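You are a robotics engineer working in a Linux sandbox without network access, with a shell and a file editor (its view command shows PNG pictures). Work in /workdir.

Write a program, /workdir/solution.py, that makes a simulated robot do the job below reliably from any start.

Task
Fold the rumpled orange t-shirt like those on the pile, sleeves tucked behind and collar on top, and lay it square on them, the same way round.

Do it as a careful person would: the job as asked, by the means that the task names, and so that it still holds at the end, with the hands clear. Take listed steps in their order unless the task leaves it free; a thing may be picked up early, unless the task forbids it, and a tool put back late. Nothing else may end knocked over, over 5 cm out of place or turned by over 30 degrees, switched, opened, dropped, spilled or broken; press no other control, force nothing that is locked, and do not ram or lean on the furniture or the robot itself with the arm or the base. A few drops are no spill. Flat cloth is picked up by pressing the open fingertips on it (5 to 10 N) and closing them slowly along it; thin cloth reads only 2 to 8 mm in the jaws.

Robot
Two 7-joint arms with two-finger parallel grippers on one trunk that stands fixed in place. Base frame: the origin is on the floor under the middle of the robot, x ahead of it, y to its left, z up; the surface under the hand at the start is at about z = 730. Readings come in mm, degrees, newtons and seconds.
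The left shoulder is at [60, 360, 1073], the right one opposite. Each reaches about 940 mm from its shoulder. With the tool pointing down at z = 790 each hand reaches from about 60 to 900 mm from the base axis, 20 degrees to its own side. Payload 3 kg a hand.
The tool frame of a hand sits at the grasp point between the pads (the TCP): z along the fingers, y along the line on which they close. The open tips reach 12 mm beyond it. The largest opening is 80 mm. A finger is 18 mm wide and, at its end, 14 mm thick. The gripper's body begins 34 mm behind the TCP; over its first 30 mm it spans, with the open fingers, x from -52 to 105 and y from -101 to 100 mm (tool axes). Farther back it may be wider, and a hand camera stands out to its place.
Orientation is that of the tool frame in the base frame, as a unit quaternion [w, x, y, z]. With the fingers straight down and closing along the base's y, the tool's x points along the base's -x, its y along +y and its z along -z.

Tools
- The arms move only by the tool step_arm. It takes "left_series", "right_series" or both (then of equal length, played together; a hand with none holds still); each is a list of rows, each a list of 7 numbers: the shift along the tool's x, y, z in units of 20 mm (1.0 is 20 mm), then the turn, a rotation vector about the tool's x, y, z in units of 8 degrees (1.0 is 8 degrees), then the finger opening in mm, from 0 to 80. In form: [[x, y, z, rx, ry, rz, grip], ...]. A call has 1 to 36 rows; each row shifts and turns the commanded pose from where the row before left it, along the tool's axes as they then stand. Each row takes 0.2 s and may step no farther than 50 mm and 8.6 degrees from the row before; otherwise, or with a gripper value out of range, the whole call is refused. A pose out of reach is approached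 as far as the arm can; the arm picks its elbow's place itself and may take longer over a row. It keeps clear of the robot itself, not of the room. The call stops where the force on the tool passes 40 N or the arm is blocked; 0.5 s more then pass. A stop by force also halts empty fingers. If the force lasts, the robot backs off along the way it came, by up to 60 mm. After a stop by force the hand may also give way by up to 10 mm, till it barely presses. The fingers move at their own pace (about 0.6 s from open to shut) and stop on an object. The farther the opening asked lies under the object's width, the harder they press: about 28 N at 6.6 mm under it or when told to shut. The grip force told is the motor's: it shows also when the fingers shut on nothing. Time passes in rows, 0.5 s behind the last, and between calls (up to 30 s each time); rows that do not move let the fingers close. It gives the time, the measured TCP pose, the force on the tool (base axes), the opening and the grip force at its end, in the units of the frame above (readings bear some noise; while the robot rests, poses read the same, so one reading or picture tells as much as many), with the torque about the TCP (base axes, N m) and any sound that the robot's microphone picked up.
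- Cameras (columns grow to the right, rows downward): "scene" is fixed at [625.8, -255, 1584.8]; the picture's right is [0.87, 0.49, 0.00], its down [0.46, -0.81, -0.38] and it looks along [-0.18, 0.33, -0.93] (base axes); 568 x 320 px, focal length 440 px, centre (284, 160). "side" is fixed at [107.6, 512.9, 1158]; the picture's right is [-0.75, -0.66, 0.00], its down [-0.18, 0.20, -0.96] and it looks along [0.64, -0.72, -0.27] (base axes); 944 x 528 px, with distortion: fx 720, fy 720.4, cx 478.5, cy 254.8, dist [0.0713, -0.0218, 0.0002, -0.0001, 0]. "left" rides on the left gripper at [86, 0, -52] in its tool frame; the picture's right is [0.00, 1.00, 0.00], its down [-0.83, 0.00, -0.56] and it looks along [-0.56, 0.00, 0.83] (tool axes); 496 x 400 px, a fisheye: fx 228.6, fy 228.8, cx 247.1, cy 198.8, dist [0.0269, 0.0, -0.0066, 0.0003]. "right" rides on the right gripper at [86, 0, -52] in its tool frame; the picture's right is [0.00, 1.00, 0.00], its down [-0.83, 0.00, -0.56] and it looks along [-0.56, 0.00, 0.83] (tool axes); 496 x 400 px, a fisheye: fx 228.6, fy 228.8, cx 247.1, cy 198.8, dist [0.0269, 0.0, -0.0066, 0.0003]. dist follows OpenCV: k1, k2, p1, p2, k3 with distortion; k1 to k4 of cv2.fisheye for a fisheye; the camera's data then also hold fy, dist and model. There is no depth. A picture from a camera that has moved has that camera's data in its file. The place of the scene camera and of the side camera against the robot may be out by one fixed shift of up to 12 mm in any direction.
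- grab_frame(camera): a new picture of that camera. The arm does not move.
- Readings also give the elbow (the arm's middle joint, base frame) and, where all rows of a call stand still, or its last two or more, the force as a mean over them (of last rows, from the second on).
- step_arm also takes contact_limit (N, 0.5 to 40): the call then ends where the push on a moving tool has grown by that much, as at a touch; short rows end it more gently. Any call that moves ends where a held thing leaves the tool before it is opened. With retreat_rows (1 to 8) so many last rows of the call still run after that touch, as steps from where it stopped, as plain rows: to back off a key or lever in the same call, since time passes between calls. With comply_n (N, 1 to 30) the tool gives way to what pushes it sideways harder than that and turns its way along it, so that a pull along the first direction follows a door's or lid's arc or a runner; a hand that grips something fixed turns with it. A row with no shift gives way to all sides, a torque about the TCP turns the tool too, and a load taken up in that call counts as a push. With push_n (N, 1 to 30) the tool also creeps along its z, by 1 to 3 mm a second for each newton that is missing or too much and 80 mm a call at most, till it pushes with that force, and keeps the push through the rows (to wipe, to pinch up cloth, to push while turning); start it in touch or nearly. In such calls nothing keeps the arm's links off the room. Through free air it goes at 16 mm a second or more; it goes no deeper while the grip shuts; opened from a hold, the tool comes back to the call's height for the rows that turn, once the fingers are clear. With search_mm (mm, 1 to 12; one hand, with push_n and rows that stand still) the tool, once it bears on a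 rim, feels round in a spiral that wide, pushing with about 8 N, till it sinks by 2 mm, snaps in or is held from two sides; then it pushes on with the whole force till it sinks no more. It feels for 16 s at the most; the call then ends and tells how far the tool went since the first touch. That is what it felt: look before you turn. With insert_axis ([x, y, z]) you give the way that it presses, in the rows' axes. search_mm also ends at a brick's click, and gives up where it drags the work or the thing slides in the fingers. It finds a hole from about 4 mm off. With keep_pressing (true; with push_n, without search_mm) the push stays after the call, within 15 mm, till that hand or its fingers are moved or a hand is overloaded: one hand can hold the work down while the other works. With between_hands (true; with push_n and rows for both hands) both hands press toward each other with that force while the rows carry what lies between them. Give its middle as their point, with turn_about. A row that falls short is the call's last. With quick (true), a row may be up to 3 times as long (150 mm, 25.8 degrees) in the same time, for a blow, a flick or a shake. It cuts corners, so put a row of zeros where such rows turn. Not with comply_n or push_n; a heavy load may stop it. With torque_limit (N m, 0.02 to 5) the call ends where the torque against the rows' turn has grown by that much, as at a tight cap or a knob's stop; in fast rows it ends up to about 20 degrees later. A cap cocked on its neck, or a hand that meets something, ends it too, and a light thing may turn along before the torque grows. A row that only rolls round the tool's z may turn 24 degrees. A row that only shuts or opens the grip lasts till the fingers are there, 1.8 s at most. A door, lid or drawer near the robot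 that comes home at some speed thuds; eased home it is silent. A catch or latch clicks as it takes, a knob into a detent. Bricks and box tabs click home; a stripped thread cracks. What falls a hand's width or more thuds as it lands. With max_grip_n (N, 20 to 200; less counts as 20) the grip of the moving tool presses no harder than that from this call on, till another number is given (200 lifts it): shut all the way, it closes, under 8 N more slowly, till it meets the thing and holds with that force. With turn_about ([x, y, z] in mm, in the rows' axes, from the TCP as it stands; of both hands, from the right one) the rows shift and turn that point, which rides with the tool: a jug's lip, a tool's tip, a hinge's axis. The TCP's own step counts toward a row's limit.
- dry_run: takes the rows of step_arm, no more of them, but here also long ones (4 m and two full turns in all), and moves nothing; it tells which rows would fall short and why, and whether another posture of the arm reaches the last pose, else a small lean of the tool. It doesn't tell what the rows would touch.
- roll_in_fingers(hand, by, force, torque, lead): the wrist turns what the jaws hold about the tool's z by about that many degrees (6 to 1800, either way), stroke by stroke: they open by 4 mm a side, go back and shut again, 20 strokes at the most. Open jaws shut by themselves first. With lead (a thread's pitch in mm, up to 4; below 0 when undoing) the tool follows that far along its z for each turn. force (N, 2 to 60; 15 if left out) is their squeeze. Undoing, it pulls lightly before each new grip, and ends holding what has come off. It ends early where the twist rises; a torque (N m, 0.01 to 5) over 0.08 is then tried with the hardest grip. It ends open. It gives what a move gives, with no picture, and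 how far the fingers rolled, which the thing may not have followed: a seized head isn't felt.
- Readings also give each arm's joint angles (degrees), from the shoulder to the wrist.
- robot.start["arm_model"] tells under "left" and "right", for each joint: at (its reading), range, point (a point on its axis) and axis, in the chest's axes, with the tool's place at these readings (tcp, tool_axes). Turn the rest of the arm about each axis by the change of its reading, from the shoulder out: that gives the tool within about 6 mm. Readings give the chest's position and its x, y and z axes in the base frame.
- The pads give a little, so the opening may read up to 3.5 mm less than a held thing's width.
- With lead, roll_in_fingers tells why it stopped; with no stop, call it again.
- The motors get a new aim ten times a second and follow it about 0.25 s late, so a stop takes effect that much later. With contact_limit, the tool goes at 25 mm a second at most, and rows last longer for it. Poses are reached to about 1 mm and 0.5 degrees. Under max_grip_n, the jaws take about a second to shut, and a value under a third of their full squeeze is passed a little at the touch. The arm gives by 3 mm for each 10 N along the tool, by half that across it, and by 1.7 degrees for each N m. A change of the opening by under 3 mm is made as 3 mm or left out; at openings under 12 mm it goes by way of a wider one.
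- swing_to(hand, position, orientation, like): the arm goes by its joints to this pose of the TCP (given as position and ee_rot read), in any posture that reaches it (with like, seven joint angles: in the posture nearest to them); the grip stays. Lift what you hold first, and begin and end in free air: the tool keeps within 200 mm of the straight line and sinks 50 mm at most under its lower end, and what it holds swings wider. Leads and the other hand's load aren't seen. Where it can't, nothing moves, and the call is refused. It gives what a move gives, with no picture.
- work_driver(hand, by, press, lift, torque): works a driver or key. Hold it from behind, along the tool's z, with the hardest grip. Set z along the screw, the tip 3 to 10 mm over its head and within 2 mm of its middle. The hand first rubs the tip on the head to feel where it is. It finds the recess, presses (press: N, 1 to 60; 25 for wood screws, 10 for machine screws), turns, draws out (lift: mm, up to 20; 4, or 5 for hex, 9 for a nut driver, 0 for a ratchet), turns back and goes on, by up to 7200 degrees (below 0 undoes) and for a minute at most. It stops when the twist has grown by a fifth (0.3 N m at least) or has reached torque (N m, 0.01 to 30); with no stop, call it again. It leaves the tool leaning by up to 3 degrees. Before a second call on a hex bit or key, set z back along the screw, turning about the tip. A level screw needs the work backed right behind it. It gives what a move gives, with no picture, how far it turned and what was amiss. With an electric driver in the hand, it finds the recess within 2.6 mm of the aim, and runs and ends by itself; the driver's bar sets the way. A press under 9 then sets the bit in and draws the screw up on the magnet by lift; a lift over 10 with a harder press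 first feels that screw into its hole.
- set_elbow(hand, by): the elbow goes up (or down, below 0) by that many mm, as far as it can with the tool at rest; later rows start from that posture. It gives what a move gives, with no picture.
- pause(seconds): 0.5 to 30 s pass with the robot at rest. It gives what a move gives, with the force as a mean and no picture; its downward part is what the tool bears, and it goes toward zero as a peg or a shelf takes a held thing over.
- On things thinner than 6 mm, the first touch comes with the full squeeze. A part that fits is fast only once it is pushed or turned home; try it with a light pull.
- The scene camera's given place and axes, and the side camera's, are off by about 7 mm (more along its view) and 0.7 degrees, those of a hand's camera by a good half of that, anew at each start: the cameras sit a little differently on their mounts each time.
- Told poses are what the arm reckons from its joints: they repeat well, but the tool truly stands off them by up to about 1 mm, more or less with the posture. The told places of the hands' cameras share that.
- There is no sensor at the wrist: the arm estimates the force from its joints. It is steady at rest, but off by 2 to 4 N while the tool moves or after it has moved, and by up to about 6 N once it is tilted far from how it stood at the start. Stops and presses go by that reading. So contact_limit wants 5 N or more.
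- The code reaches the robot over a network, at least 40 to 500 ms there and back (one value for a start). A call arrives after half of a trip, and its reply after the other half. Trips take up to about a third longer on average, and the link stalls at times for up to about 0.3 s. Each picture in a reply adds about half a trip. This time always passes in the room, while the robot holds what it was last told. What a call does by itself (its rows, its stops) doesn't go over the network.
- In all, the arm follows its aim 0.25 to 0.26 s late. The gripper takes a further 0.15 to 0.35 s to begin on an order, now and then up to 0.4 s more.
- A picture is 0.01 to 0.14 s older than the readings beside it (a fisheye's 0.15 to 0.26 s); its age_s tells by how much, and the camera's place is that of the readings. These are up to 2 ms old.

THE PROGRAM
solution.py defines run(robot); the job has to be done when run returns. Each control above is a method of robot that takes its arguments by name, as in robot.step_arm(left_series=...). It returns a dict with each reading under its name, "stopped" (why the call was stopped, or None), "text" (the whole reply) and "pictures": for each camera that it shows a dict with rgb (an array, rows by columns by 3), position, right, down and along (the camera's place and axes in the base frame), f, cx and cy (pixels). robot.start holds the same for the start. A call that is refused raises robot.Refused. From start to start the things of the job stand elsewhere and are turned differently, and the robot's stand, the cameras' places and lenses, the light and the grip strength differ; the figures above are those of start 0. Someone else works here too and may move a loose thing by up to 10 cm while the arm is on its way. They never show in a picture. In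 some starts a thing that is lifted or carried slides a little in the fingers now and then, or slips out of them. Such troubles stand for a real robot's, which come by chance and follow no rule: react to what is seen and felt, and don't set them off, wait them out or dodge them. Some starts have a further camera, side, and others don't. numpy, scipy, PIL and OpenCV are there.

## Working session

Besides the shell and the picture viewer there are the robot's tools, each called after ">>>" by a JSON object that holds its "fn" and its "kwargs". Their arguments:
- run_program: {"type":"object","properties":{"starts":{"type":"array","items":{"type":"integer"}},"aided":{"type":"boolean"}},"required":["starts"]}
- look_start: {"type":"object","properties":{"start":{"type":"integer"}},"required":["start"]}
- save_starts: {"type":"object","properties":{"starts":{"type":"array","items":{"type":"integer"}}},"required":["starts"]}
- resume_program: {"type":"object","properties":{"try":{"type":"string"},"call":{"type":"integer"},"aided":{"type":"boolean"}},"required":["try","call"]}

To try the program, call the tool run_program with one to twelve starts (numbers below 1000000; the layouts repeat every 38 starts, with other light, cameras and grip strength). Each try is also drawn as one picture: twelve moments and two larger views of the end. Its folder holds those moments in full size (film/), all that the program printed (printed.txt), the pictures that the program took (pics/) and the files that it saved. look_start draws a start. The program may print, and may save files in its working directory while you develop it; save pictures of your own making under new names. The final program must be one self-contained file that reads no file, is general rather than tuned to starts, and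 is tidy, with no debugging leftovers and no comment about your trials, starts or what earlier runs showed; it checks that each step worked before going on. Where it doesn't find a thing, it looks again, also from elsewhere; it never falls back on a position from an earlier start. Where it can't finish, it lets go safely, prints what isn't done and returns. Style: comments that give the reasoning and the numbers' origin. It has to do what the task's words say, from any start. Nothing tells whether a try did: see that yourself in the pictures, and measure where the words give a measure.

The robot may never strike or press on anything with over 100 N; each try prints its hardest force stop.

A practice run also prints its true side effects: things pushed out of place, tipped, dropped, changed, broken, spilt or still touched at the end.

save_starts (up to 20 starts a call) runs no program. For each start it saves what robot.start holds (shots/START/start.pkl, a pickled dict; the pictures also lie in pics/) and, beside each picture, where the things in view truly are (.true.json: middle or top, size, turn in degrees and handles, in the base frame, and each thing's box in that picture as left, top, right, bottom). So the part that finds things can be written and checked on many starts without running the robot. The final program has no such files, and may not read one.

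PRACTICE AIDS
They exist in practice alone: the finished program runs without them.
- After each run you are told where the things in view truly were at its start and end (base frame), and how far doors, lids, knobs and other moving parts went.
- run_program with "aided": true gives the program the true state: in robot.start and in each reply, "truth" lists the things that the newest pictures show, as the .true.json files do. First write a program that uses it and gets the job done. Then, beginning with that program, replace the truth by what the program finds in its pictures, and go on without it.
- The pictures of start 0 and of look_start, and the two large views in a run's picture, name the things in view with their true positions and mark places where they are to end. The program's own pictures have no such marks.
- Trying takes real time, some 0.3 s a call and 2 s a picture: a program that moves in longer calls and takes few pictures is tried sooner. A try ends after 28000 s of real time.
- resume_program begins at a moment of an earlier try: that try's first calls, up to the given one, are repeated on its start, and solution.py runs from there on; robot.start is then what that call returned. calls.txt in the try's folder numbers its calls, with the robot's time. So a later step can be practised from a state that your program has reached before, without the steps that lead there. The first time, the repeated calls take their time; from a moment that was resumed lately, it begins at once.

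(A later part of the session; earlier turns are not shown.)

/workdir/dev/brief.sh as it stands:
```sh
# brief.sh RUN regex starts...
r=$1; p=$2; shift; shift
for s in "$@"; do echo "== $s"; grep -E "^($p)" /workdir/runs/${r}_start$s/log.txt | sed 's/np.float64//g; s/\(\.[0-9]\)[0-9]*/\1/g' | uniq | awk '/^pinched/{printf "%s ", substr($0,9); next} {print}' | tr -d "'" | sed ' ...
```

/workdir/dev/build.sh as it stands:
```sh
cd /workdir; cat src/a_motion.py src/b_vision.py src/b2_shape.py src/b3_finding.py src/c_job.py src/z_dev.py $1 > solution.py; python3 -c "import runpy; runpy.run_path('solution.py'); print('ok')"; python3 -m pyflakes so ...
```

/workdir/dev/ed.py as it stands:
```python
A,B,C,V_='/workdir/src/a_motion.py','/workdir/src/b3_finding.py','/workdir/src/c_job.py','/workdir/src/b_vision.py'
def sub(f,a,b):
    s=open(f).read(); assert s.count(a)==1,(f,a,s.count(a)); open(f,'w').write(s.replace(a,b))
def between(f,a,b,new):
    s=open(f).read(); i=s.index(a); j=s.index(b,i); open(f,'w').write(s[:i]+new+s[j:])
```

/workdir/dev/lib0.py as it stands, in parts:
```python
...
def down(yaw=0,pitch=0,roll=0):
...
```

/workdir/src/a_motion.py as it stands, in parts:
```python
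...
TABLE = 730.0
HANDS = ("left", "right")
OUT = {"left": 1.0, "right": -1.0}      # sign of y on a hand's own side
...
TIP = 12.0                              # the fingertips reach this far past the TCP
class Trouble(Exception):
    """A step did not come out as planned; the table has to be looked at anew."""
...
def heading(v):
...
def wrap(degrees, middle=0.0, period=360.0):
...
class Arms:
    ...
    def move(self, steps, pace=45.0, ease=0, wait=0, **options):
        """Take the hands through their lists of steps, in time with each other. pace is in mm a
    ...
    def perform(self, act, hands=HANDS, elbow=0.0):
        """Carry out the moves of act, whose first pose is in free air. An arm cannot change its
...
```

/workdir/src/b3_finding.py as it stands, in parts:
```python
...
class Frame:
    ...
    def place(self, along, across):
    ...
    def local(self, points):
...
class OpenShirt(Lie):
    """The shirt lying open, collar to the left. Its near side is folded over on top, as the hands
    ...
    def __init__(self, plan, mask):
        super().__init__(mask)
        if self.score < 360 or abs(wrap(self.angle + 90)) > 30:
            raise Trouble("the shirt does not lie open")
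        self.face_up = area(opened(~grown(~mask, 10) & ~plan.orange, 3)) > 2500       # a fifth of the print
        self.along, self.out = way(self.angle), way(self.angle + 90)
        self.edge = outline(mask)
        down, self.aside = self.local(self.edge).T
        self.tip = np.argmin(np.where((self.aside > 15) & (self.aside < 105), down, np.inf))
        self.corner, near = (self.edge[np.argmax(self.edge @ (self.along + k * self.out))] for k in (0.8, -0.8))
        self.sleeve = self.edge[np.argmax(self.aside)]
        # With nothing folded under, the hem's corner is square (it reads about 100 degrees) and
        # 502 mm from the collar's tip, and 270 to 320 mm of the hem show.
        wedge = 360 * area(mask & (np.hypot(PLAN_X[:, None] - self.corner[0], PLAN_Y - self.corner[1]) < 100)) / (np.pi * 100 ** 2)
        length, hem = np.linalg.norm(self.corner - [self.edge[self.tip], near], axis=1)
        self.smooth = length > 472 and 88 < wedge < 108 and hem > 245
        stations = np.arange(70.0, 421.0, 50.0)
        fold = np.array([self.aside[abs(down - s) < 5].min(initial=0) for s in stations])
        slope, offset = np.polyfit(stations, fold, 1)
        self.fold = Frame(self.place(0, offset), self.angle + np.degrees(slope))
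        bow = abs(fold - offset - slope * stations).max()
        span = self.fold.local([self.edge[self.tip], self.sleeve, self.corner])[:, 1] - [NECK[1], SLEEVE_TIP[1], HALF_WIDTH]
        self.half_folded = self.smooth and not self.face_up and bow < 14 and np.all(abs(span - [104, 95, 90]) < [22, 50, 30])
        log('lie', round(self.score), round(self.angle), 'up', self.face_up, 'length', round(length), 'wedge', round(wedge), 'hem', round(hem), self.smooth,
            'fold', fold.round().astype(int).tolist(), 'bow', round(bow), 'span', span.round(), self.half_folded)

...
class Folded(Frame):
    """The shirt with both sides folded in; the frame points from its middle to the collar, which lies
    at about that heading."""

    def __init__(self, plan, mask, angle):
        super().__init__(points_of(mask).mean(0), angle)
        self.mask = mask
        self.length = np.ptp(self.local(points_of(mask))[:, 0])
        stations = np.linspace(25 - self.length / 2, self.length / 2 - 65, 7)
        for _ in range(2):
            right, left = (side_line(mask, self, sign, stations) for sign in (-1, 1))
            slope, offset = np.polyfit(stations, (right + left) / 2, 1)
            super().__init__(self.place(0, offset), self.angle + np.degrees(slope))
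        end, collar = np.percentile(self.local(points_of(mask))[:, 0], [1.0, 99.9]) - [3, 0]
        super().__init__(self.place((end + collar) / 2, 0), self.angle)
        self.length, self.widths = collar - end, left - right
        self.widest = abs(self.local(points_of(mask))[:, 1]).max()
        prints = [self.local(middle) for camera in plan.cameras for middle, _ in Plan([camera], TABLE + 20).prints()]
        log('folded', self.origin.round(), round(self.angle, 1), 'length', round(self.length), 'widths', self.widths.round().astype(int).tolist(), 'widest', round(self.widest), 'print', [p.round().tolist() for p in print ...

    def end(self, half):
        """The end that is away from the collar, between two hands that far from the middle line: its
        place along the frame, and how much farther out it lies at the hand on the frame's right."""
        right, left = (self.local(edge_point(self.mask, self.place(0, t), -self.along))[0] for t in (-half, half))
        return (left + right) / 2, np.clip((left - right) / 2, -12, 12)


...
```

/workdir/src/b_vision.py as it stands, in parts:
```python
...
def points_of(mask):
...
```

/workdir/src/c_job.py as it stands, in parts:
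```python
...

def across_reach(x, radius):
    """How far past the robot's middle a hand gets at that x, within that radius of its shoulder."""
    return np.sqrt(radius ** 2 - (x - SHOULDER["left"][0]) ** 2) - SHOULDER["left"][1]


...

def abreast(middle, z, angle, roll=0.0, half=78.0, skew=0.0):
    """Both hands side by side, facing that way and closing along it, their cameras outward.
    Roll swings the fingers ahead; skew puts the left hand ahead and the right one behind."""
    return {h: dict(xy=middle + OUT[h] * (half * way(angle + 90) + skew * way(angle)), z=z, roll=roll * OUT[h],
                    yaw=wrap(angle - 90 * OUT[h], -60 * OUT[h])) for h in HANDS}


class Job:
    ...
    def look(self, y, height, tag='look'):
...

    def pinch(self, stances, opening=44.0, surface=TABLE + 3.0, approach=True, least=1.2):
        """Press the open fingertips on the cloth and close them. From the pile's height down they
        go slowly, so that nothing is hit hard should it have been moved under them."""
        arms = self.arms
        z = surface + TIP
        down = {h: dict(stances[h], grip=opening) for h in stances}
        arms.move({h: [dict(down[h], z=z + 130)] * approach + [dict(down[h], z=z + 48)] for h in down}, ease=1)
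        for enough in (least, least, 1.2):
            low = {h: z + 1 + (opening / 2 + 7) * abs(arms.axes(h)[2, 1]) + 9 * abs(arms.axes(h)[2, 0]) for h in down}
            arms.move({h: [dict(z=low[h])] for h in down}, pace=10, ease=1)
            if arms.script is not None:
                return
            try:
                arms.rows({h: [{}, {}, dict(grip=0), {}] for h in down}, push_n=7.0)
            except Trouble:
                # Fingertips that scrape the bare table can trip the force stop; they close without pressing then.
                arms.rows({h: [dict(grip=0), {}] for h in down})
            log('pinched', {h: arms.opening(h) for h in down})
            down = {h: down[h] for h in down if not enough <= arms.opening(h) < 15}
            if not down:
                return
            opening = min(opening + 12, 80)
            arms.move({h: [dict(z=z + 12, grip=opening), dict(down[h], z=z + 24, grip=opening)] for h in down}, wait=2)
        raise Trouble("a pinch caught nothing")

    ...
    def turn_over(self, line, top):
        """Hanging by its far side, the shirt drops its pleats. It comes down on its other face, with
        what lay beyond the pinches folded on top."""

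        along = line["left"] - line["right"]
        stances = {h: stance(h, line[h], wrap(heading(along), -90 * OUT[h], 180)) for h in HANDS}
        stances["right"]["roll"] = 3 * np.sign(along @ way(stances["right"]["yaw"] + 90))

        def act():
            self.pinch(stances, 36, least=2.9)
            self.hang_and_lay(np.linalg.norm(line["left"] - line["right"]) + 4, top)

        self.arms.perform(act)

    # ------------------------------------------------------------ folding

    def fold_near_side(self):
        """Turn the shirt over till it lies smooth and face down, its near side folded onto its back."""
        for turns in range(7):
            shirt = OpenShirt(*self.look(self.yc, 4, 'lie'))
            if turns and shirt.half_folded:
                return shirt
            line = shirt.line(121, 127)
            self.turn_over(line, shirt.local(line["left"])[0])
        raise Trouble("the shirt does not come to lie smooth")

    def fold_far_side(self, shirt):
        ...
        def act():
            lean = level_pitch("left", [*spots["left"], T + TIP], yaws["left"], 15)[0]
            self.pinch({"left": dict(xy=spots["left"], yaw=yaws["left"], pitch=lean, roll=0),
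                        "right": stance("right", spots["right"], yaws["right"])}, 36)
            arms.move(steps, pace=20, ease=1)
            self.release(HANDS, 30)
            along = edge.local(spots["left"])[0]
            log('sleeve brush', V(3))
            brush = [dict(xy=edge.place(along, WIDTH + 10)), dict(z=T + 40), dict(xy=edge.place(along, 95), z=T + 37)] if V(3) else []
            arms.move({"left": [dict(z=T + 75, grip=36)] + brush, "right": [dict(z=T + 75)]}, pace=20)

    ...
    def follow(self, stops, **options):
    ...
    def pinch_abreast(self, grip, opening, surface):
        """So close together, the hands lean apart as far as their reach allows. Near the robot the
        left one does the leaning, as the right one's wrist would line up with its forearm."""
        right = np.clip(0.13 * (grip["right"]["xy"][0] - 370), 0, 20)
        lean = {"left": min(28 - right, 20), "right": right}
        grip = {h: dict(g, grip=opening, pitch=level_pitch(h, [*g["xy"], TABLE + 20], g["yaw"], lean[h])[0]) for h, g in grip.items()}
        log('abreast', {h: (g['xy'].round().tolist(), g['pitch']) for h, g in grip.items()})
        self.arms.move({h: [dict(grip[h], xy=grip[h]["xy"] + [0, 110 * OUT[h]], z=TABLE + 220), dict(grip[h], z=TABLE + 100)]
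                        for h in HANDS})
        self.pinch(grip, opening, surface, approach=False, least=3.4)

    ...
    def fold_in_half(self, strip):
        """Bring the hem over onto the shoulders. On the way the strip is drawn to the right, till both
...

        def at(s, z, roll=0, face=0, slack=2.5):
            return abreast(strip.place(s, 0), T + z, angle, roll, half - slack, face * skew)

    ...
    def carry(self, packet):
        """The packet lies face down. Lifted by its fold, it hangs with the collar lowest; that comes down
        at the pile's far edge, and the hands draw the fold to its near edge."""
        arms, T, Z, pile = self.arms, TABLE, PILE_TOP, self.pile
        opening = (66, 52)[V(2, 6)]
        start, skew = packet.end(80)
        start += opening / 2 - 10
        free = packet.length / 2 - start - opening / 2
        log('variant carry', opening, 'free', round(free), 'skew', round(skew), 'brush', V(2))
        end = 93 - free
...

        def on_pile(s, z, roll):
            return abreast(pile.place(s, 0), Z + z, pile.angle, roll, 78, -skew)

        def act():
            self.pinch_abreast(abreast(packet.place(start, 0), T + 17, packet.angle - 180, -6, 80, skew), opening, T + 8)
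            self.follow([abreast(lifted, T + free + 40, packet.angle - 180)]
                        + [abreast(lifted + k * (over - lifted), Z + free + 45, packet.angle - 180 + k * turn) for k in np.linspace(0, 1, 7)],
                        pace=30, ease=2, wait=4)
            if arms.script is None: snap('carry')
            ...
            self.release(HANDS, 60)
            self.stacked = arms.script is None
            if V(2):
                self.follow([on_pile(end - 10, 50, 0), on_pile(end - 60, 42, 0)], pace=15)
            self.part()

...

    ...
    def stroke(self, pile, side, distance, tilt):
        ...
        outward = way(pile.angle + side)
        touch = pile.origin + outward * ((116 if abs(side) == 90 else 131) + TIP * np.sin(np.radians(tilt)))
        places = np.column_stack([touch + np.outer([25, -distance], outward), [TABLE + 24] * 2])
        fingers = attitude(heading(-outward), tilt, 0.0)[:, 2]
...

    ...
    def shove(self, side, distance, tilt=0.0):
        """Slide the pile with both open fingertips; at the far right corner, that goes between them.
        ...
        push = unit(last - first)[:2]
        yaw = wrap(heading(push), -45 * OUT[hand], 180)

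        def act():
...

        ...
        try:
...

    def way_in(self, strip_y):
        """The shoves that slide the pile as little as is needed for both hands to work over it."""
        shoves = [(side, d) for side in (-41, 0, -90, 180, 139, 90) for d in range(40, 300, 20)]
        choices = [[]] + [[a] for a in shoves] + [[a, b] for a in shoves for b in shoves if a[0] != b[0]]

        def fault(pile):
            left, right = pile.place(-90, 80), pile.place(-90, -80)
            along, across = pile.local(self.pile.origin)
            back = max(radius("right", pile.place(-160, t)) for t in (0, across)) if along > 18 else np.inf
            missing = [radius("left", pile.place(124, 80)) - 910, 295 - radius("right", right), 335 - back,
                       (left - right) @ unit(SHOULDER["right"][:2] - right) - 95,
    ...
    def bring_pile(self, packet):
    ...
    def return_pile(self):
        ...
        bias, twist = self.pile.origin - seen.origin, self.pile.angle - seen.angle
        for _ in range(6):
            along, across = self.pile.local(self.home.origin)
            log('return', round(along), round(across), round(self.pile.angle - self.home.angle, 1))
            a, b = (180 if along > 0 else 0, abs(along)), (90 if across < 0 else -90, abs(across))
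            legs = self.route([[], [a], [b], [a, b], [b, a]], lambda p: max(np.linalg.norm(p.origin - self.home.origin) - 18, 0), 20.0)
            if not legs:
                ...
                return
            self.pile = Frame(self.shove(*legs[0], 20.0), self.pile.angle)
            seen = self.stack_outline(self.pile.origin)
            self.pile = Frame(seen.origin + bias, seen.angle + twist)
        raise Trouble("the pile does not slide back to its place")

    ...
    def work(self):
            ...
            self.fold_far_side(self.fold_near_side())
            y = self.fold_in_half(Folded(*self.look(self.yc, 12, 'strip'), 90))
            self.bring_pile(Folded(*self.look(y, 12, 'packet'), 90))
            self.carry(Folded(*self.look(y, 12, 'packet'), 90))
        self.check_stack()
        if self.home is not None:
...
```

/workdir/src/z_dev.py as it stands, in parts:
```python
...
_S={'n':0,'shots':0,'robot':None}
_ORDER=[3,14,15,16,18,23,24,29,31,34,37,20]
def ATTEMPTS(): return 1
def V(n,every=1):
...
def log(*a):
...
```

View /workdir/view/a.jpg

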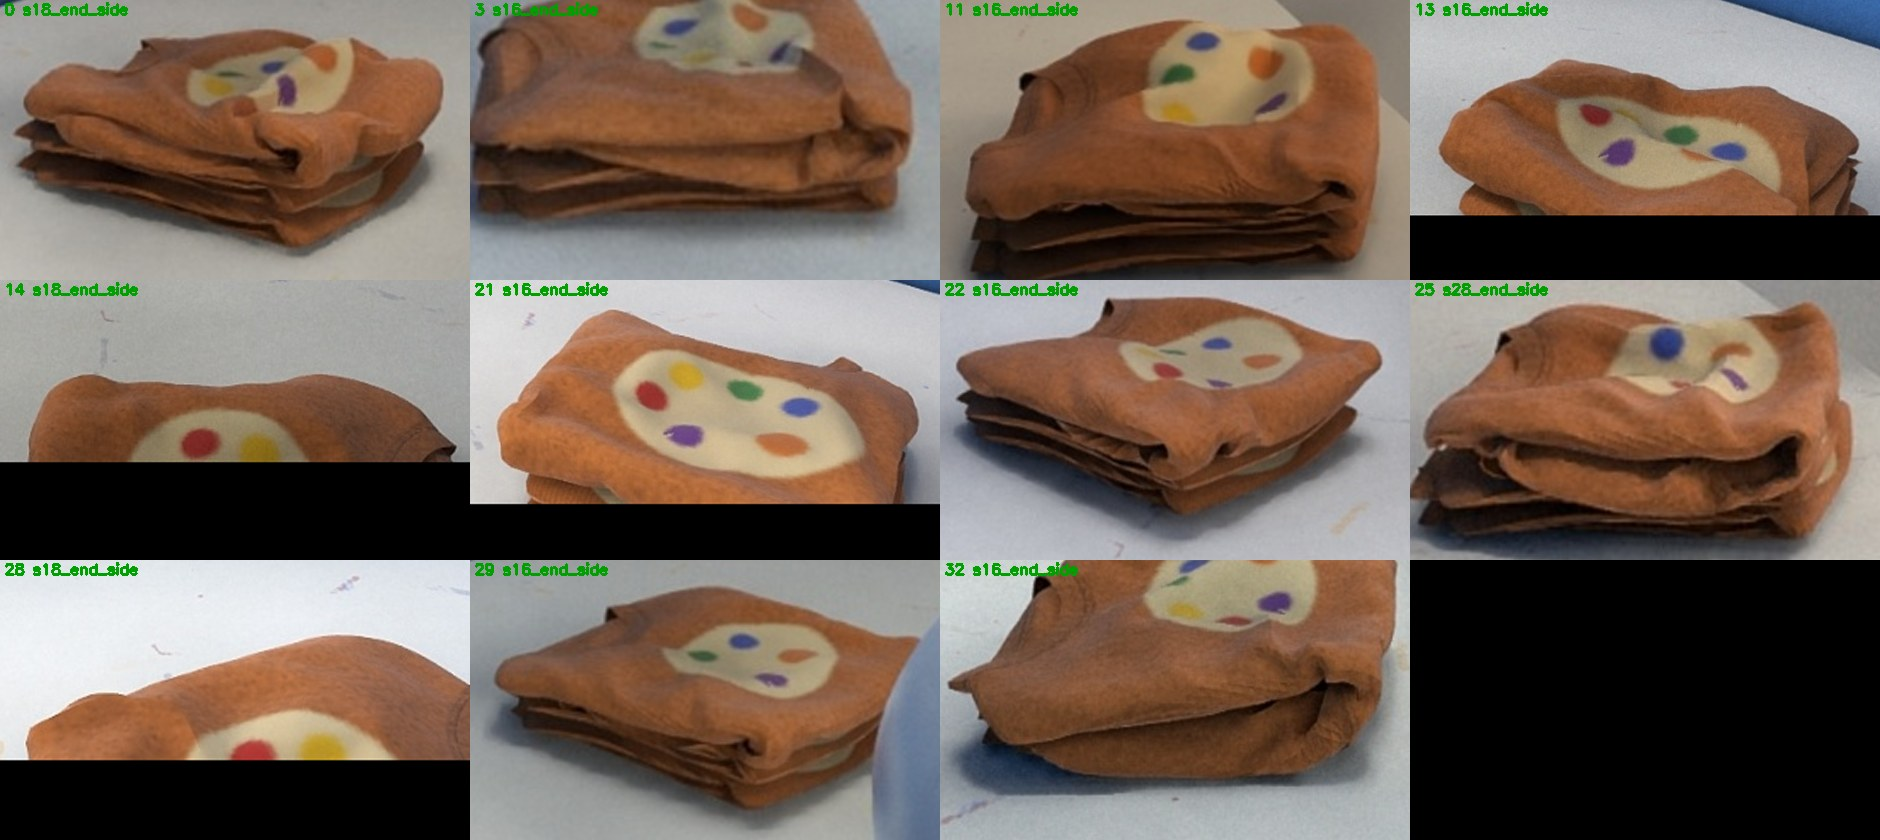

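```bash
cd /workdir; cp src/c_job.py dev/c_job_023.py; PYTHONPATH=dev python3 - <<'E'
from ed import *
sub(C,"""approach=True, least=1.2):""","""approach=True, least=(1.2, 1.2)):""")
sub(C,"""for enough in (least, least, 1.2):""","""for enough in (least, least, (1.2, 1.2)):""")
sub(C,"""if not enough <= arms.opening(h) < 15}""","""if not enough[HANDS.index(h)] <= arms.opening(h) < 15}""")
sub(C,"""self.pinch(stances, 36, least=2.9)""","""self.pinch({h: dict(stances[h], grip=g) for h, g in zip(HANDS, (36, 44))}, least=(1.2, 3.15))""")
sub(C,"""down = {h: dict(stances[h], grip=opening) for h in stances}""","""down = {h: {"grip": opening, **stances[h]} for h in stances}""")
sub(C,"""(opening / 2 + 7) * abs""","""(down[h]["grip"] / 2 + 7) * abs""")
sub(C,"""            down = {h: down[h] for h in down if not enough[HANDS.index(h)] <= arms.opening(h) < 15}
            if not down:
                return
            opening = min(opening + 12, 80)
            arms.move({h: [dict(z=z + 12, grip=opening), dict(down[h], z=z + 24, grip=opening)] for h in down}, wait=2)
""","""            down = {h: dict(s, grip=min(s["grip"] + 12, 80)) for h, s in down.items()
                    if not enough[HANDS.index(h)] <= arms.opening(h) < 15}
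            if not down:
                return
            arms.move({h: [dict(z=z + 12, grip=s["grip"]), dict(s, z=z + 24)] for h, s in down.items()}, wait=2)
""")
sub(C,"least=3.4)","least=(3.4, 3.4))")
sub(C,"""        for turns in range(7):
            shirt = OpenShirt(*self.look(self.yc, 4, 'lie'))
            if turns and shirt.half_folded:
                return shirt
""","""        for turns in range(5):
            shirt = OpenShirt(*self.look(self.yc, 4, 'lie'))
            if turns and shirt.half_folded:
                return shirt
            if turns and shirt.length < 465:
                break
""")
sub(B,"""        length, hem = np.linalg.norm(self.corner - [self.edge[self.tip], near], axis=1)
        self.smooth = length > 472 and""","""        self.length, hem = np.linalg.norm(self.corner - [self.edge[self.tip], near], axis=1)
        self.smooth = self.length > 472 and""")
sub(B,"'length', round(length), 'wedge'","'length', round(self.length), 'wedge'")
between(C,"""            along = edge.local(spots["left"])[0]\n""","""\n        arms.perform(act)\n\n    def follow""","""            arms.move({h: [dict(z=T + 75)] for h in HANDS}, pace=20)\n""")
sub(C,"def at(s, z, roll=0, face=0, slack=2.5):","log('variant slack', (2.5, 0)[V(2, 2)])\n\n        def at(s, z, roll=0, face=0, slack=(2.5, 0)[V(2, 2)]):")
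sub(C,"""        opening = (66, 52)[V(2, 6)]
        start, skew = packet.end(80)
""","""        opening, half, taut = 48, 87, (1, 4)[V(2)]
        start, skew = packet.end(half)
""")
sub(C,"'brush', V(2))","'taut', taut)")
sub(C,"pile.angle, roll, 78, -skew)","pile.angle, roll, half + taut, -skew)")
sub(C,"-6, 80, skew)","-6, half, skew)")
sub(C,"abreast(lifted, T + free + 40, packet.angle - 180)]","abreast(lifted, T + free + 40, packet.angle - 180, 0, half + taut)]")
sub(C,"packet.angle - 180 + k * turn) for k","packet.angle - 180 + k * turn, 0, half + taut) for k")
sub(C,"""            if V(2):
                self.follow([on_pile(end - 10, 50, 0), on_pile(end - 60, 42, 0)], pace=15)
""","""            self.follow([on_pile(end - 10, 48, 0), on_pile(end - 60, 40, 0)], pace=15)
""")
sub(C,"def abreast(middle, z, angle, roll=0.0, half=78.0, skew=0.0):","def abreast(middle, z, angle, roll, half, skew=0.0):")
sub(C,"left, right = pile.place(-90, 80), pile.place(-90, -80)","left, right = pile.place(-90, 80), pile.place(-90, -85)")
sub(C,"pile.place(124, 80)) - 910","pile.place(124, 89)) - 910")
# shoves
sub(C,"""def across_reach(x, radius):""","""SIDES = {0: (125, -1.5), 90: (108, -4.0), 180: (131, 2.5), -90: (114, 3.0), -41: (131, 0.0), 139: (131, 0.0)}


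def across_reach(x, radius):""")
sub(C,"((116 if abs(side) == 90 else 131) + TIP","(SIDES[side][0] + TIP")
sub(C,"np.outer([25, -distance], outward), [TABLE + 24] * 2])","np.outer([30, -distance], outward), [TABLE + TIP + 2.5 + tilt / 15] * 2])")
sub(C,"""        yaw = wrap(heading(push), -45 * OUT[hand], 180)
""","""        yaw = wrap(heading(push), -45 * OUT[hand], 180) - SIDES[side][1] + np.clip(self.home.angle - self.pile.angle, -5, 5)
""")
sub(C,"for side in (-41, 0, -90, 180, 139, 90) for d","for side in SIDES for d")
sub(C,"self.home.origin) - 18, 0), 20.0)","self.home.origin) - 18, 0), 15.0)")
sub(C,"self.shove(*legs[0], 20.0)","self.shove(*legs[0], 15.0)")
sub(C,"""        for _ in range(6):
            along, across = self.pile.local(self.home.origin)""","""        for _ in range(7):
            along, across = self.pile.local(self.home.origin)""")
sub(C,"""        raise Trouble("the pile does not slide back to its place")""","""        if np.linalg.norm(self.pile.origin - self.home.origin) > 35:
            raise Trouble("the pile does not slide back to its place")
        self.home = None""")
# checks
sub(C,"""            y = self.fold_in_half(Folded(*self.look(self.yc, 12, 'strip'), 90))
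            self.bring_pile(Folded(*self.look(y, 12, 'packet'), 90))
            self.carry(Folded(*self.look(y, 12, 'packet'), 90))
""","""            y = self.fold_in_half(Folded(*self.look(self.yc, 12, 'strip'), 474))
            self.bring_pile(Folded(*self.look(y, 12, 'packet'), 242))
            self.carry(Folded(*self.look(y, 12, 'packet'), 242))
""")
sub(B,"""    \"\"\"The shirt with both sides folded in; the frame points from its middle to the collar, which lies
    at about that heading.\"\"\"

    def __init__(self, plan, mask, angle):
        super().__init__(points_of(mask).mean(0), angle)""","""    \"\"\"The shirt with both sides folded in, which should be that long; the frame points from its middle
    to the collar, which lies to the left.\"\"\"

    def __init__(self, plan, mask, length):
        super().__init__(points_of(mask).mean(0), 90)""")
sub(B,"""if abs(p).max() < 100])

    def end(""","""if abs(p).max() < 100])
        if abs(self.length - length) > 22 or abs(self.widths - 212).max() > 24 or abs(self.angle - 90) > 15:
            raise Trouble("the fold came out crooked")

    def end(""")
sub('/workdir/src/z_dev.py',"_ORDER=[3,14,15,16,18,23,24,29,31,34,37,20]\ndef ATTEMPTS(): return 1","_ORDER=[0,6,11,14,32,25,22,30,33,5,12,19]\ndef ATTEMPTS(): return 2")
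E
sh dev/build.sh; python3 dev/fake3.py 2>&1 | tail -5; python3 dev/routes.py 2>&1 | tail -40
```

```text
ok
tail [ 484. -388.] 719
pinched {'right': 4.0}
diagonal 300 -49
TROUBLE the shirt does not open ['run', 'work', 'open_up']

0 340 [ 686 -355] 1 | fold 74 (-41,80)r -> [ 625 -304] L900 R477 gap268 | (90,52)r (180,60)r 0.4s
1 432 [ 703 -377] 31 | fold 138 (-90,180)r -> [ 610 -223] L763 R515 gap206 | (90,180)r 0.4s
2 456 [ 668 -204] -28 | fold 155 (0,40)r -> [ 633 -185] L895 R479 gap188 | (180,40)r 0.4s
3 280 [ 583 -421] 18 | fold 45 -> [ 583 -421] L908 R491 gap326 | 0.4s
4 324 [ 672 -410] -18 | fold 63 (-41,160)r -> [ 590 -273] L898 R421 gap196 | (90,105)r (180,121)r 0.4s
5 380 [ 625 -501] 5 | fold 102 (-90,180)r -> [ 609 -322] L890 R469 gap306 | (90,180)r 0.4s
6 186 [ 484 -540] 10 | fold -21 (-90,180)r -> [ 453 -363] L799 R333 gap214 | (90,180)r 0.4s
7 386 [ 614 -321] -31 | fold 106 (0,80)r -> [ 545 -280] L897 R372 gap231 | (180,80)r 0.5s
8 296 [ 668 -239] -2 | fold 46 -> [ 668 -239] L902 R517 gap173 | 0.4s
9 342 [ 682 -355] -5 | fold 75 (-41,100)r -> [ 613 -283] L892 R456 gap241 | (90,66)r (180,75)r 0.4s
10 190 [ 381 -311] -3 | fold -18 (-90,40)r (139,120)r -> [ 469 -354] L836 R323 gap222 | (-90,39)r (0,91)r 0.4s
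11 488 [ 801 -301] -28 | fold 140 (-41,260)r!15 (90,60)l -> [ 680 -111] L894 R549 gap99 | (90,111)l (180,196)r 0.4s
13 360 [ 650 -586] 16 | fold 88 (-90,240)r -> [ 584 -355] L866 R470 gap306 | (90,240)r 0.4s
14 240 [ 490 -420] -8 | fold 17 -> [ 490 -420] L913 R353 gap313 | 0.4s
15 336 [ 576 -468] 14 | fold 71 (-90,100)r -> [ 552 -371] L860 R438 gap308 | (90,100)r 0.4s
16 384 [ 568 -424] 1 | fold 105 (-90,60)r -> [ 567 -364] L899 R427 gap359 | (90,60)r 0.4s
17 190 [ 405 -424] 21 | fold -18 (-90,220)r (139,120)l!16 -> [ 439 -260] L684 R324 gap97 | (0,91)r (90,141)r 0.4s
18 240 [ 482 -465] -22 | fold 17 (-90,180)r -> [ 549 -298] L894 R377 gap169 | (90,180)r 0.4s
19 404 [ 733 -364] 12 | fold 119 (-90,140)r -> [ 704 -227] L891 R574 gap215 | (90,140)r 0.4s
20 386 [ 638 -348] -3 | fold 106 (-41,60)r -> [ 595 -306] L889 R441 gap299 | (90,39)r (180,45)r 0.4s
21 450 [ 760 -403] 16 | fold 151 (-90,180)r -> [ 710 -230] L888 R587 gap244 | (90,180)r 0.4s
22 390 [ 746 -331] -27 | fold 109 (-41,100)r (0,100)r -> [ 619 -193] L888 R464 gap151 | (90,66)r (180,175)r 0.4s
23 284 [ 588 -497] -19 | fold 46 (-90,80)r (-41,140)r -> [ 544 -300] L885 R373 gap205 | (180,106)r (90,172)r 0.4s
24 290 [ 668 -465] -16 | fold 46 (-41,200)r -> [ 559 -297] L888 R391 gap206 | (180,151)r (90,131)r 0.4s
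25 246 [ 459 -276] -28 | fold 21 (-90,40)r -> [ 478 -241] L816 R314 gap109 | (90,40)r 0.4s
26 240 [ 479 -245] 10 | fold 17 -> [ 479 -245] L730 R345 gap135 | 0.4s
27 294 [ 626 -390] -18 | fold 46 (-41,120)r -> [ 564 -287] L889 R395 gap193 | (90,79)r (180,91)r 0.6s
28 190 [ 391 -209] -12 | fold -18 (139,140)r -> [ 475 -321] L837 R311 gap172 | (-90,92)r (0,106)r 0.4s
29 238 [ 580 -500] -11 | fold 15 (-90,260)r -> [ 630 -245] L895 R469 gap131 | (90,260)r 0.4s
30 388 [ 763 -345] -2 | fold 108 (-41,160)r!37 -> [ 646 -236] L882 R496 gap232 | (90,105)r (180,121)r 0.5s
31 342 [ 631 -445] -7 | fold 75 (-90,40)r (-41,100)r -> [ 569 -331] L897 R412 gap285 | (90,106)r (180,75)r 0.4s
32 390 [ 718 -432] -27 | fold 109 (-41,260)r -> [ 621 -191] L888 R465 gap149 | (90,171)r (180,196)r 0.4s
33 406 [ 749 -349] -29 | fold 120 (-41,120)r (0,100)r -> [ 620 -188] L889 R466 gap155 | (90,79)r (180,191)r 0.4s
34 400 [ 592 -444] 19 | fold 116 (-90,140)r -> [ 546 -312] L801 R431 gap286 | (90,140)r 0.5s
35 336 [ 680 -269] -20 | fold 71 (-41,80)r -> [ 641 -199] L896 R484 gap127 | (90,52)r (180,60)r 0.4s
36 382 [ 692 -453] 24 | fold 103 (-90,180)r -> [ 619 -289] L827 R511 gap244 | (90,180)r 0.4s
37 346 [ 647 -403] 8 | fold 78 (-41,80)r -> [ 580 -359] L887 R451 gap314 | (90,52)r (180,60)r 0.4s
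```

>>> {"fn": "run_program", "kwargs": {"starts": [0,6,11,14,32,25,22,30,33,5,12,19], "aided": true}}

```text
start 0: the program ran to its end; ended at 341 s after 147 calls; force stops 0; side effects: none; picture: runs/026_start0/film.png
truly, at the start (base frame, mm): orange t-shirt middle [641.0, -54.0, 756.0], its own corners (two of the hem, then the upper outer ends) [[585.0, -73.0, 736.0], [614.0, -28.0, 732.0], [649.0, -88.0, 731.0], [650.0, 91.0, 737.0]], the middle of its top edge [684.0, -19.0, 732.0], 20% lying open; folded orange t-shirt middle [686.0, -355.0, 761.0], turned -89.0 degrees; folded orange t-shirt middle [684.0, -363.0, 740.0], turned -92.0 degrees
truly, at the end (base frame, mm): orange t-shirt middle [660.0, -353.0, 784.0], its own corners (two of the hem, then the upper outer ends) [[720.0, -253.0, 773.0], [741.0, -423.0, 773.0], [741.0, -331.0, 783.0], [700.0, -279.0, 785.0]], the middle of its top edge [791.0, -347.0, 773.0], 30% lying open; folded orange t-shirt middle [684.0, -352.0, 761.0], turned -88.0 degrees; folded orange t-shirt middle [686.0, -356.0, 740.0], turned -89.0 degrees
The shirt lies folded on the pile.

start 6: the program ran to its end; ended at 328 s after 139 calls; force stops 0; side effects: none; picture: runs/026_start6/film.png
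truly, at the start (base frame, mm): orange t-shirt middle [441.0, -205.0, 756.0], its own corners (two of the hem, then the upper outer ends) [[393.0, -241.0, 736.0], [407.0, -189.0, 732.0], [458.0, -235.0, 731.0], [403.0, -63.0, 737.0]], the middle of its top edge [470.0, -158.0, 732.0], 21% lying open; folded orange t-shirt middle [484.0, -540.0, 761.0], turned -80.0 degrees; folded orange t-shirt middle [486.0, -541.0, 740.0], turned -83.0 degrees
truly, at the end (base frame, mm): orange t-shirt middle [471.0, -544.0, 781.0], its own corners (two of the hem, then the upper outer ends) [[540.0, -447.0, 783.0], [571.0, -638.0, 767.0], [530.0, -512.0, 777.0], [495.0, -454.0, 789.0]], the middle of its top edge [607.0, -509.0, 773.0], 33% lying open; folded orange t-shirt middle [493.0, -538.0, 761.0], turned -80.0 degrees; folded orange t-shirt middle [497.0, -536.0, 740.0], turned -81.0 degrees
The shirt lies folded on the pile.

start 11: the program ran to its end; ended at 342 s after 161 calls; force stops 0; side effects: none; picture: runs/026_start11/film.png
truly, at the start (base frame, mm): orange t-shirt middle [741.0, 81.0, 756.0], its own corners (two of the hem, then the upper outer ends) [[696.0, 42.0, 736.0], [706.0, 94.0, 732.0], [761.0, 52.0, 731.0], [693.0, 219.0, 737.0]], the middle of its top edge [767.0, 130.0, 732.0], 20% lying open; folded orange t-shirt middle [801.0, -301.0, 761.0], turned -118.0 degrees; folded orange t-shirt middle [795.0, -303.0, 740.0], turned -121.0 degrees
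truly, at the end (base frame, mm): orange t-shirt middle [794.0, -302.0, 786.0], its own corners (two of the hem, then the upper outer ends) [[923.0, -272.0, 777.0], [822.0, -404.0, 785.0], [848.0, -306.0, 789.0], [868.0, -257.0, 791.0]], the middle of its top edge [903.0, -363.0, 771.0], 30% lying open; folded orange t-shirt middle [797.0, -307.0, 761.0], turned -118.0 degrees; folded orange t-shirt middle [800.0, -304.0, 740.0], turned -119.0 degrees
The shirt lies folded on the pile.

start 14: the program ran to its end; ended at 262 s after 122 calls; force stops 0; side effects: none; picture: runs/026_start14/film.png
truly, at the start (base frame, mm): orange t-shirt middle [551.0, -117.0, 756.0], its own corners (two of the hem, then the upper outer ends) [[496.0, -138.0, 736.0], [524.0, -92.0, 732.0], [560.0, -151.0, 731.0], [555.0, 29.0, 737.0]], the middle of its top edge [593.0, -80.0, 732.0], 20% lying open; folded orange t-shirt middle [490.0, -420.0, 761.0], turned -98.0 degrees; folded orange t-shirt middle [486.0, -435.0, 740.0], turned -101.0 degrees; wash basket middle [795.0, 410.0, 795.0], turned -90.0 degrees
truly, at the end (base frame, mm): orange t-shirt middle [481.0, -411.0, 784.0], its own corners (two of the hem, then the upper outer ends) [[556.0, -347.0, 776.0], [548.0, -510.0, 782.0], [547.0, -399.0, 786.0], [531.0, -335.0, 792.0]], the middle of its top edge [613.0, -430.0, 768.0], 31% lying open; folded orange t-shirt middle [489.0, -420.0, 761.0], turned -98.0 degrees; folded orange t-shirt middle [486.0, -435.0, 740.0], turned -101.0 degrees
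The shirt lies folded on the pile.

start 32: the program ran to its end; ended at 352 s after 162 calls; force stops 1, the hardest at 40 N; side effects: none; picture: runs/026_start32/film.png
truly, at the start (base frame, mm): orange t-shirt middle [623.0, -114.0, 756.0], its own corners (two of the hem, then the upper outer ends) [[574.0, -148.0, 736.0], [590.0, -96.0, 732.0], [640.0, -145.0, 731.0], [592.0, 29.0, 737.0]], the middle of its top edge [655.0, -68.0, 732.0], 20% lying open; folded orange t-shirt middle [718.0, -432.0, 761.0], turned -117.0 degrees; folded orange t-shirt middle [713.0, -433.0, 740.0], turned -120.0 degrees
truly, at the end (base frame, mm): orange t-shirt middle [717.0, -420.0, 784.0], its own corners (two of the hem, then the upper outer ends) [[824.0, -398.0, 782.0], [762.0, -533.0, 775.0], [773.0, -423.0, 783.0], [776.0, -365.0, 791.0]], the middle of its top edge [833.0, -473.0, 770.0], 31% lying open; folded orange t-shirt middle [720.0, -432.0, 761.0], turned -117.0 degrees; folded orange t-shirt middle [721.0, -429.0, 740.0], turned -119.0 degrees
The shirt lies folded on the pile.

start 25: the program ran to its end; ended at 301 s after 144 calls; force stops 0; side effects: none; picture: runs/026_start25/film.png
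truly, at the start (base frame, mm): orange t-shirt middle [467.0, -2.0, 756.0], its own corners (two of the hem, then the upper outer ends) [[425.0, -45.0, 736.0], [431.0, 9.0, 732.0], [489.0, -28.0, 731.0], [407.0, 132.0, 737.0]], the middle of its top edge [488.0, 50.0, 732.0], 20% lying open; folded orange t-shirt middle [459.0, -276.0, 761.0], turned -118.0 degrees; folded orange t-shirt middle [454.0, -278.0, 740.0], turned -121.0 degrees
truly, at the end (base frame, mm): orange t-shirt middle [445.0, -253.0, 783.0], its own corners (two of the hem, then the upper outer ends) [[540.0, -205.0, 784.0], [520.0, -359.0, 773.0], [503.0, -240.0, 789.0], [500.0, -178.0, 781.0]], the middle of its top edge [563.0, -305.0, 773.0], 31% lying open; folded orange t-shirt middle [463.0, -273.0, 761.0], turned -117.0 degrees; folded orange t-shirt middle [459.0, -276.0, 740.0], turned -119.0 degrees
The shirt lies folded on the pile.

start 22: the program ran to its end; ended at 665 s after 271 calls; force stops 0; side effects: none; picture: runs/026_start22/film.png
truly, at the start (base frame, mm): orange t-shirt middle [662.0, 72.0, 756.0], its own corners (two of the hem, then the upper outer ends) [[604.0, 57.0, 736.0], [636.0, 100.0, 732.0], [667.0, 38.0, 731.0], [680.0, 217.0, 737.0]], the middle of its top edge [707.0, 105.0, 732.0], 21% lying open; folded orange t-shirt middle [746.0, -331.0, 761.0], turned -117.0 degrees; folded orange t-shirt middle [741.0, -333.0, 740.0], turned -119.0 degrees
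truly, at the end (base frame, mm): orange t-shirt middle [537.0, 374.0, 749.0], its own corners (two of the hem, then the upper outer ends) [[578.0, 543.0, 754.0], [622.0, 535.0, 736.0], [559.0, 202.0, 755.0], [618.0, 290.0, 731.0]], the middle of its top edge [557.0, 208.0, 762.0], 30% lying open
Setback: the fold came out crooked
Setback: the shirt does not open
Not done: the shirt does not lie folded on the pile.

start 30: the program ran to its end; ended at 377 s after 177 calls; force stops 4, the hardest at 40 N; side effects: none; picture: runs/026_start30/film.png
truly, at the start (base frame, mm): orange t-shirt middle [625.0, 17.0, 756.0], its own corners (two of the hem, then the upper outer ends) [[570.0, -7.0, 736.0], [596.0, 40.0, 732.0], [635.0, -16.0, 731.0], [621.0, 163.0, 737.0]], the middle of its top edge [664.0, 56.0, 732.0], 20% lying open; folded orange t-shirt middle [763.0, -345.0, 761.0], turned -92.0 degrees; folded orange t-shirt middle [760.0, -355.0, 740.0], turned -95.0 degrees
truly, at the end (base frame, mm): orange t-shirt middle [726.0, -333.0, 778.0], its own corners (two of the hem, then the upper outer ends) [[835.0, -236.0, 746.0], [816.0, -398.0, 788.0], [787.0, -324.0, 777.0], [769.0, -268.0, 779.0]], the middle of its top edge [850.0, -351.0, 773.0], 31% lying open; folded orange t-shirt middle [762.0, -346.0, 761.0], turned -91.0 degrees; folded orange t-shirt middle [757.0, -352.0, 740.0], turned -94.0 degrees
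The shirt lies folded on the pile.

start 33: the program ran to its end; ended at 322 s after 153 calls; force stops 0; side effects: none; picture: runs/026_start33/film.png
truly, at the start (base frame, mm): orange t-shirt middle [648.0, -56.0, 756.0], its own corners (two of the hem, then the upper outer ends) [[589.0, -62.0, 736.0], [628.0, -25.0, 732.0], [648.0, -91.0, 731.0], [689.0, 84.0, 737.0]], the middle of its top edge [698.0, -31.0, 732.0], 20% lying open; folded orange t-shirt middle [749.0, -349.0, 761.0], turned -119.0 degrees; folded orange t-shirt middle [744.0, -351.0, 740.0], turned -122.0 degrees
truly, at the end (base frame, mm): orange t-shirt middle [728.0, -336.0, 785.0], its own corners (two of the hem, then the upper outer ends) [[836.0, -316.0, 773.0], [782.0, -451.0, 776.0], [787.0, -351.0, 777.0], [783.0, -294.0, 793.0]], the middle of its top edge [843.0, -394.0, 773.0], 29% lying open; folded orange t-shirt middle [741.0, -353.0, 761.0], turned -118.0 degrees; folded orange t-shirt middle [744.0, -350.0, 740.0], turned -119.0 degrees
The shirt lies folded on the pile.

start 5: the program ran to its end; ended at 283 s after 143 calls; force stops 0; side effects: none; picture: runs/026_start5/film.png
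truly, at the start (base frame, mm): orange t-shirt middle [621.0, -206.0, 756.0], its own corners (two of the hem, then the upper outer ends) [[569.0, -237.0, 736.0], [589.0, -187.0, 732.0], [635.0, -238.0, 731.0], [599.0, -62.0, 737.0]], the middle of its top edge [655.0, -163.0, 732.0], 20% lying open; folded orange t-shirt middle [625.0, -501.0, 761.0], turned -85.0 degrees; folded orange t-shirt middle [628.0, -506.0, 740.0], turned -88.0 degrees
truly, at the end (base frame, mm): orange t-shirt middle [610.0, -497.0, 781.0], its own corners (two of the hem, then the upper outer ends) [[671.0, -384.0, 761.0], [724.0, -569.0, 782.0], [668.0, -463.0, 790.0], [616.0, -395.0, 774.0]], the middle of its top edge [735.0, -479.0, 773.0], 31% lying open; folded orange t-shirt middle [633.0, -503.0, 761.0], turned -83.0 degrees; folded orange t-shirt middle [637.0, -499.0, 740.0], turned -84.0 degrees
The shirt lies folded on the pile.

start 12: the program ran to its end; ended at 295 s after 154 calls; force stops 1, the hardest at 40 N; side effects: none; picture: runs/026_start12/film.png
truly, at the start (base frame, mm): orange t-shirt middle [574.0, -166.0, 756.0], its own corners (two of the hem, then the upper outer ends) [[522.0, -196.0, 736.0], [542.0, -146.0, 732.0], [588.0, -198.0, 731.0], [554.0, -22.0, 737.0]], the middle of its top edge [609.0, -123.0, 732.0], 20% lying open
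truly, at the end (base frame, mm): orange t-shirt middle [690.0, -440.0, 778.0], its own corners (two of the hem, then the upper outer ends) [[666.0, -338.0, 742.0], [807.0, -409.0, 773.0], [706.0, -381.0, 788.0], [660.0, -360.0, 766.0]], the middle of its top edge [776.0, -337.0, 766.0], 31% lying open; folded orange t-shirt middle [743.0, -461.0, 761.0], turned -74.0 degrees; folded orange t-shirt middle [719.0, -446.0, 740.0], turned -73.0 degrees
The shirt lies folded on the pile.

start 19: the program ran to its end; ended at 180 s after 62 calls; force stops 0; side effects: none; picture: runs/026_start19/film.png
truly, at the start (base frame, mm): orange t-shirt middle [670.0, -47.0, 756.0], its own corners (two of the hem, then the upper outer ends) [[610.0, -46.0, 736.0], [654.0, -14.0, 732.0], [665.0, -82.0, 731.0], [729.0, 86.0, 737.0]], the middle of its top edge [722.0, -29.0, 732.0], 20% lying open; folded orange t-shirt middle [733.0, -364.0, 761.0], turned -78.0 degrees; folded orange t-shirt middle [735.0, -365.0, 740.0], turned -80.0 degrees
truly, at the end (base frame, mm): orange t-shirt middle [616.0, 120.0, 762.0], its own corners (two of the hem, then the upper outer ends) [[636.0, 184.0, 756.0], [626.0, 168.0, 731.0], [634.0, 163.0, 751.0], [520.0, 95.0, 739.0]], the middle of its top edge [568.0, 169.0, 755.0], 16% lying open
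Setback: a move fell short: stopped in row 16 (right hand): the held thing left the tool; the comma
Setback: the shirt does not show
Not done: the shirt does not lie folded on the pile.
```

```bash
cd /workdir; python3 dev/sheet.py 026 0,6,11,14,32,25,30,33,5,12 'd\d\d_end' 6 170 0.95; python3 dev/score.py 026; sh dev/brief.sh 026 'stack|variant|shove|return|TROUBLE' 0 6 11 14 32 25 30 33 5 12
```

```text
0 corners [[-133,-84,22],[89,-121,-5],[124,53,3],[-129,108,15]] top 40.0 hem [[39,98,2],[54,-73,2]] neck [107   1   2] 0.3
5 corners [[-117,-111,24],[94,-106,21],[81,116,-18],[-129,119,-4]] top 37.0 hem [[52,113,-10],[82,-77,11]] neck [104  11   2] 0.31
6 corners [[-133,-115,18],[97,-112,-6],[90,110,13],[-132,97,22]] top 36.0 hem [[62,81,12],[59,-112,-4]] neck [117   9   2] 0.33
11 corners [[-111,-108,26],[93,-116,-1],[112,89,19],[-104,110,23]] top 45.0 hem [[95,90,6],[68,-74,14]] neck [120   0   0] 0.3
12 corners [[-45,-121,20],[126,12,7],[-5,169,-22],[-188,41,-11]] top 36.0 hem [[-40,139,-29],[76,32,2]] neck [ 66 110  -5] 0.31
14 corners [[-110,-107,18],[107,-112,5],[110,108,7],[-127,102,16]] top 37.0 hem [[56,82,5],[71,-81,11]] neck [124   7  -3] 0.31
19 corners [[86,716,34],[56,791,10],[24,590,-39],[-69,697,141]] top 262.0 hem [[-12,712,237],[-29,728,-31]] neck [-49 695 198] 0.1
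22 corners [[-586,346,-39],[-382,220,-16],[-685,204,-20],[-523,52,-16]] top 10.0 hem [[-589,319,-25],[-657,220,-19]] neck [-611  277  -37] 0.28
25 corners [[-116,-111,20],[101,-92,1],[69,125,11],[-138,114,-4]] top 35.0 hem [[38,96,13],[90,-51,2]] neck [104  17   2] 0.31
30 corners [[-149,-90,-2],[53,-116,5],[70,131,-32],[-127,127,-21]] top 36.0 hem [[71,111,-25],[55,-51,17]] neck [88 -3  2] 0.31
32 corners [[-104,-111,7],[105,-104,5],[98,116,9],[-118,110,8]] top 39.0 hem [[77,78,11],[83,-71,4]] neck [119  15  -1] 0.31
33 corners [[-125,-98,13],[86,-108,7],[99,99,13],[-122,113,11]] top 39.0 hem [[67,77,2],[82,-67,5]] neck [109  12   2] 0.29
== 0
variant slack 2.5
shove -41 80 right 0 [ 807. -460.  744.]
variant carry 48 free 207 skew -2 taut 1
stack along -148 110 across -125 114 print [([10.0, -22.0], 0.8)]
return 62 -55 0.2
shove 90 55 right 0 [ 618. -161.  746.]
return 59 -2 0.9
shove 180 59 right 0 [ 461. -362.  746.]
return -3 -2 1.0
stack along -146 107 across -124 114 print [([7.0, -23.0], 1.6)]
== 6
variant slack 2.5
shove -90 160 right 0 [ 512. -681.  744.]
variant carry 48 free 208 skew -5 taut 4
stack along -142 121 across -127 118 print [([11.0, -12.0], 1.9)]
return -5 -168 0.0
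shove 90 168 right 0 [ 443. -233.  746.]
return -8 4 1.5
stack along -143 122 across -124 117 print [([9.0, -13.0], 4.6)]
== 11
variant slack 0
shove -41 280 right 17 [ 860. -454.  744.]
shove 90 80 left 1 [763.  83. 744.]
variant carry 48 free 191 skew 1 taut 1
stack along -127 120 across -121 115 print [([25.0, -23.0], -1.7)]
return 210 -96 -0.3
shove 90 96 left 1 [734.   6. 746.]
return 211 4 0.6
shove 180 211 right 0 [ 471. -131.  746.]
return 0 8 0.6
stack along -126 120 across -120 115 print [([26.0, -24.0], -1.4)]
== 14
variant slack 0
variant carry 48 free 199 skew 4 taut 4
stack along -135 128 across -114 115 print [([28.0, -17.0], 1.7)]
== 32
variant slack 2.5
shove -41 260 right 0 [ 781. -583.  744.]
variant carry 48 free 189 skew -2 taut 1
stack along -127 120 across -112 120 print [([25.0, -10.0], 1.9)]
return 180 -185 5.4
shove 90 185 right 0 [677. -63. 746.]
return 185 19 1.1
shove 180 185 right 0 [ 400. -295.  746.]
shove trouble a move fell short: stopped in row 8 (right hand): FORCE
return 142 25 -0.2
shove -90 25 right 0 [ 516. -519.  746.]
return 141 4 -1.2
shove 180 141 right 0 [ 453. -289.  746.]
return -2 1 -0.6
stack along -128 119 across -111 117 print [([24.0, -10.0], 2.8)]
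== 25
variant slack 2.5
shove 180 40 right 0 [ 322. -197.  744.]
variant carry 48 free 196 skew 11 taut 4
stack along -146 113 across -108 126 print [([12.0, -20.0], 3.5)]
return -44 -2 3.0
shove 0 44 right 0 [ 646. -360.  746.]
return -1 -5 0.2
stack along -148 113 across -113 125 print [([12.0, -23.0], 6.2)]
== 30
variant slack 0
shove -41 140 right 31 [ 874. -455.  744.]
variant carry 48 free 203 skew -9 taut 4
stack along -154 103 across -114 115 print [([-6.0, -9.0], -10.1)]
return 107 -97 0.2
shove 90 97 right 0 [ 661. -100.  746.]
return 104 -1 2.9
shove 180 104 right 0 [ 490. -344.  746.]
shove trouble a move fell short: stopped in row 4 (right hand): FORCE
return 101 -2 2.9
shove 180 101 right 0 [ 493. -342.  746.]
shove trouble a move fell short: stopped in row 4 (right hand): FORCE
return 100 -1 3.1
shove 180 100 right 0 [ 493. -344.  746.]
shove trouble a move fell short: stopped in row 5 (right hand): FORCE
return 97 -1 3.4
shove 180 97 right 0 [ 496. -346.  746.]
shove trouble a move fell short: stopped in row 7 (right hand): FORCE
return 72 3 3.2
shove 180 72 right 0 [ 522. -348.  746.]
return -1 5 4.0
stack along -148 101 across -112 121 print [([-10.0, -3.0], -12.8)]
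== 33
variant slack 2.5
shove -41 120 right 0 [ 805. -498.  744.]
shove 0 100 right 2 [ 849. -312.  744.]
variant carry 48 free 194 skew -2 taut 1
stack along -136 115 across -111 115 print [([15.0, -11.0], -2.1)]
return 190 -81 2.3
shove 90 81 right 0 [678. -64. 746.]
return 188 3 1.8
shove 180 188 right 0 [ 434. -190.  746.]
return 2 6 0.4
stack along -135 114 across -112 115 print [([12.0, -11.0], -1.8)]
== 5
variant slack 2.5
shove -90 180 right 0 [ 642. -641.  744.]
variant carry 48 free 200 skew -2 taut 4
stack along -135 105 across -120 116 print [([11.0, -20.0], 0.8)]
return -4 -193 0.3
shove 90 193 right 0 [ 603. -165.  746.]
return -6 2 0.5
stack along -138 108 across -115 113 print []
== 12
variant slack 0
shove -41 200 right 0 [ 811. -565.  744.]
variant carry 48 free 201 skew 3 taut 1
stack along -163 115 across -175 111 print [([14.0, -16.0], -0.5)]
return 6 -204 39.9
shove 90 204 right 0 [ 530. -145.  746.]
shove trouble a move fell short: stopped in row 3 (right hand): FORCE
return -29 -160 46.6
shove 0 29 right 0 [ 763. -200.  746.]
return 33 -195 36.9
shove 90 195 right 0 [ 526. -156.  746.]
return -5 -17 -25.6
stack along -123 163 across -161 108 print [([62.0, -51.0], 89.5)]
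```

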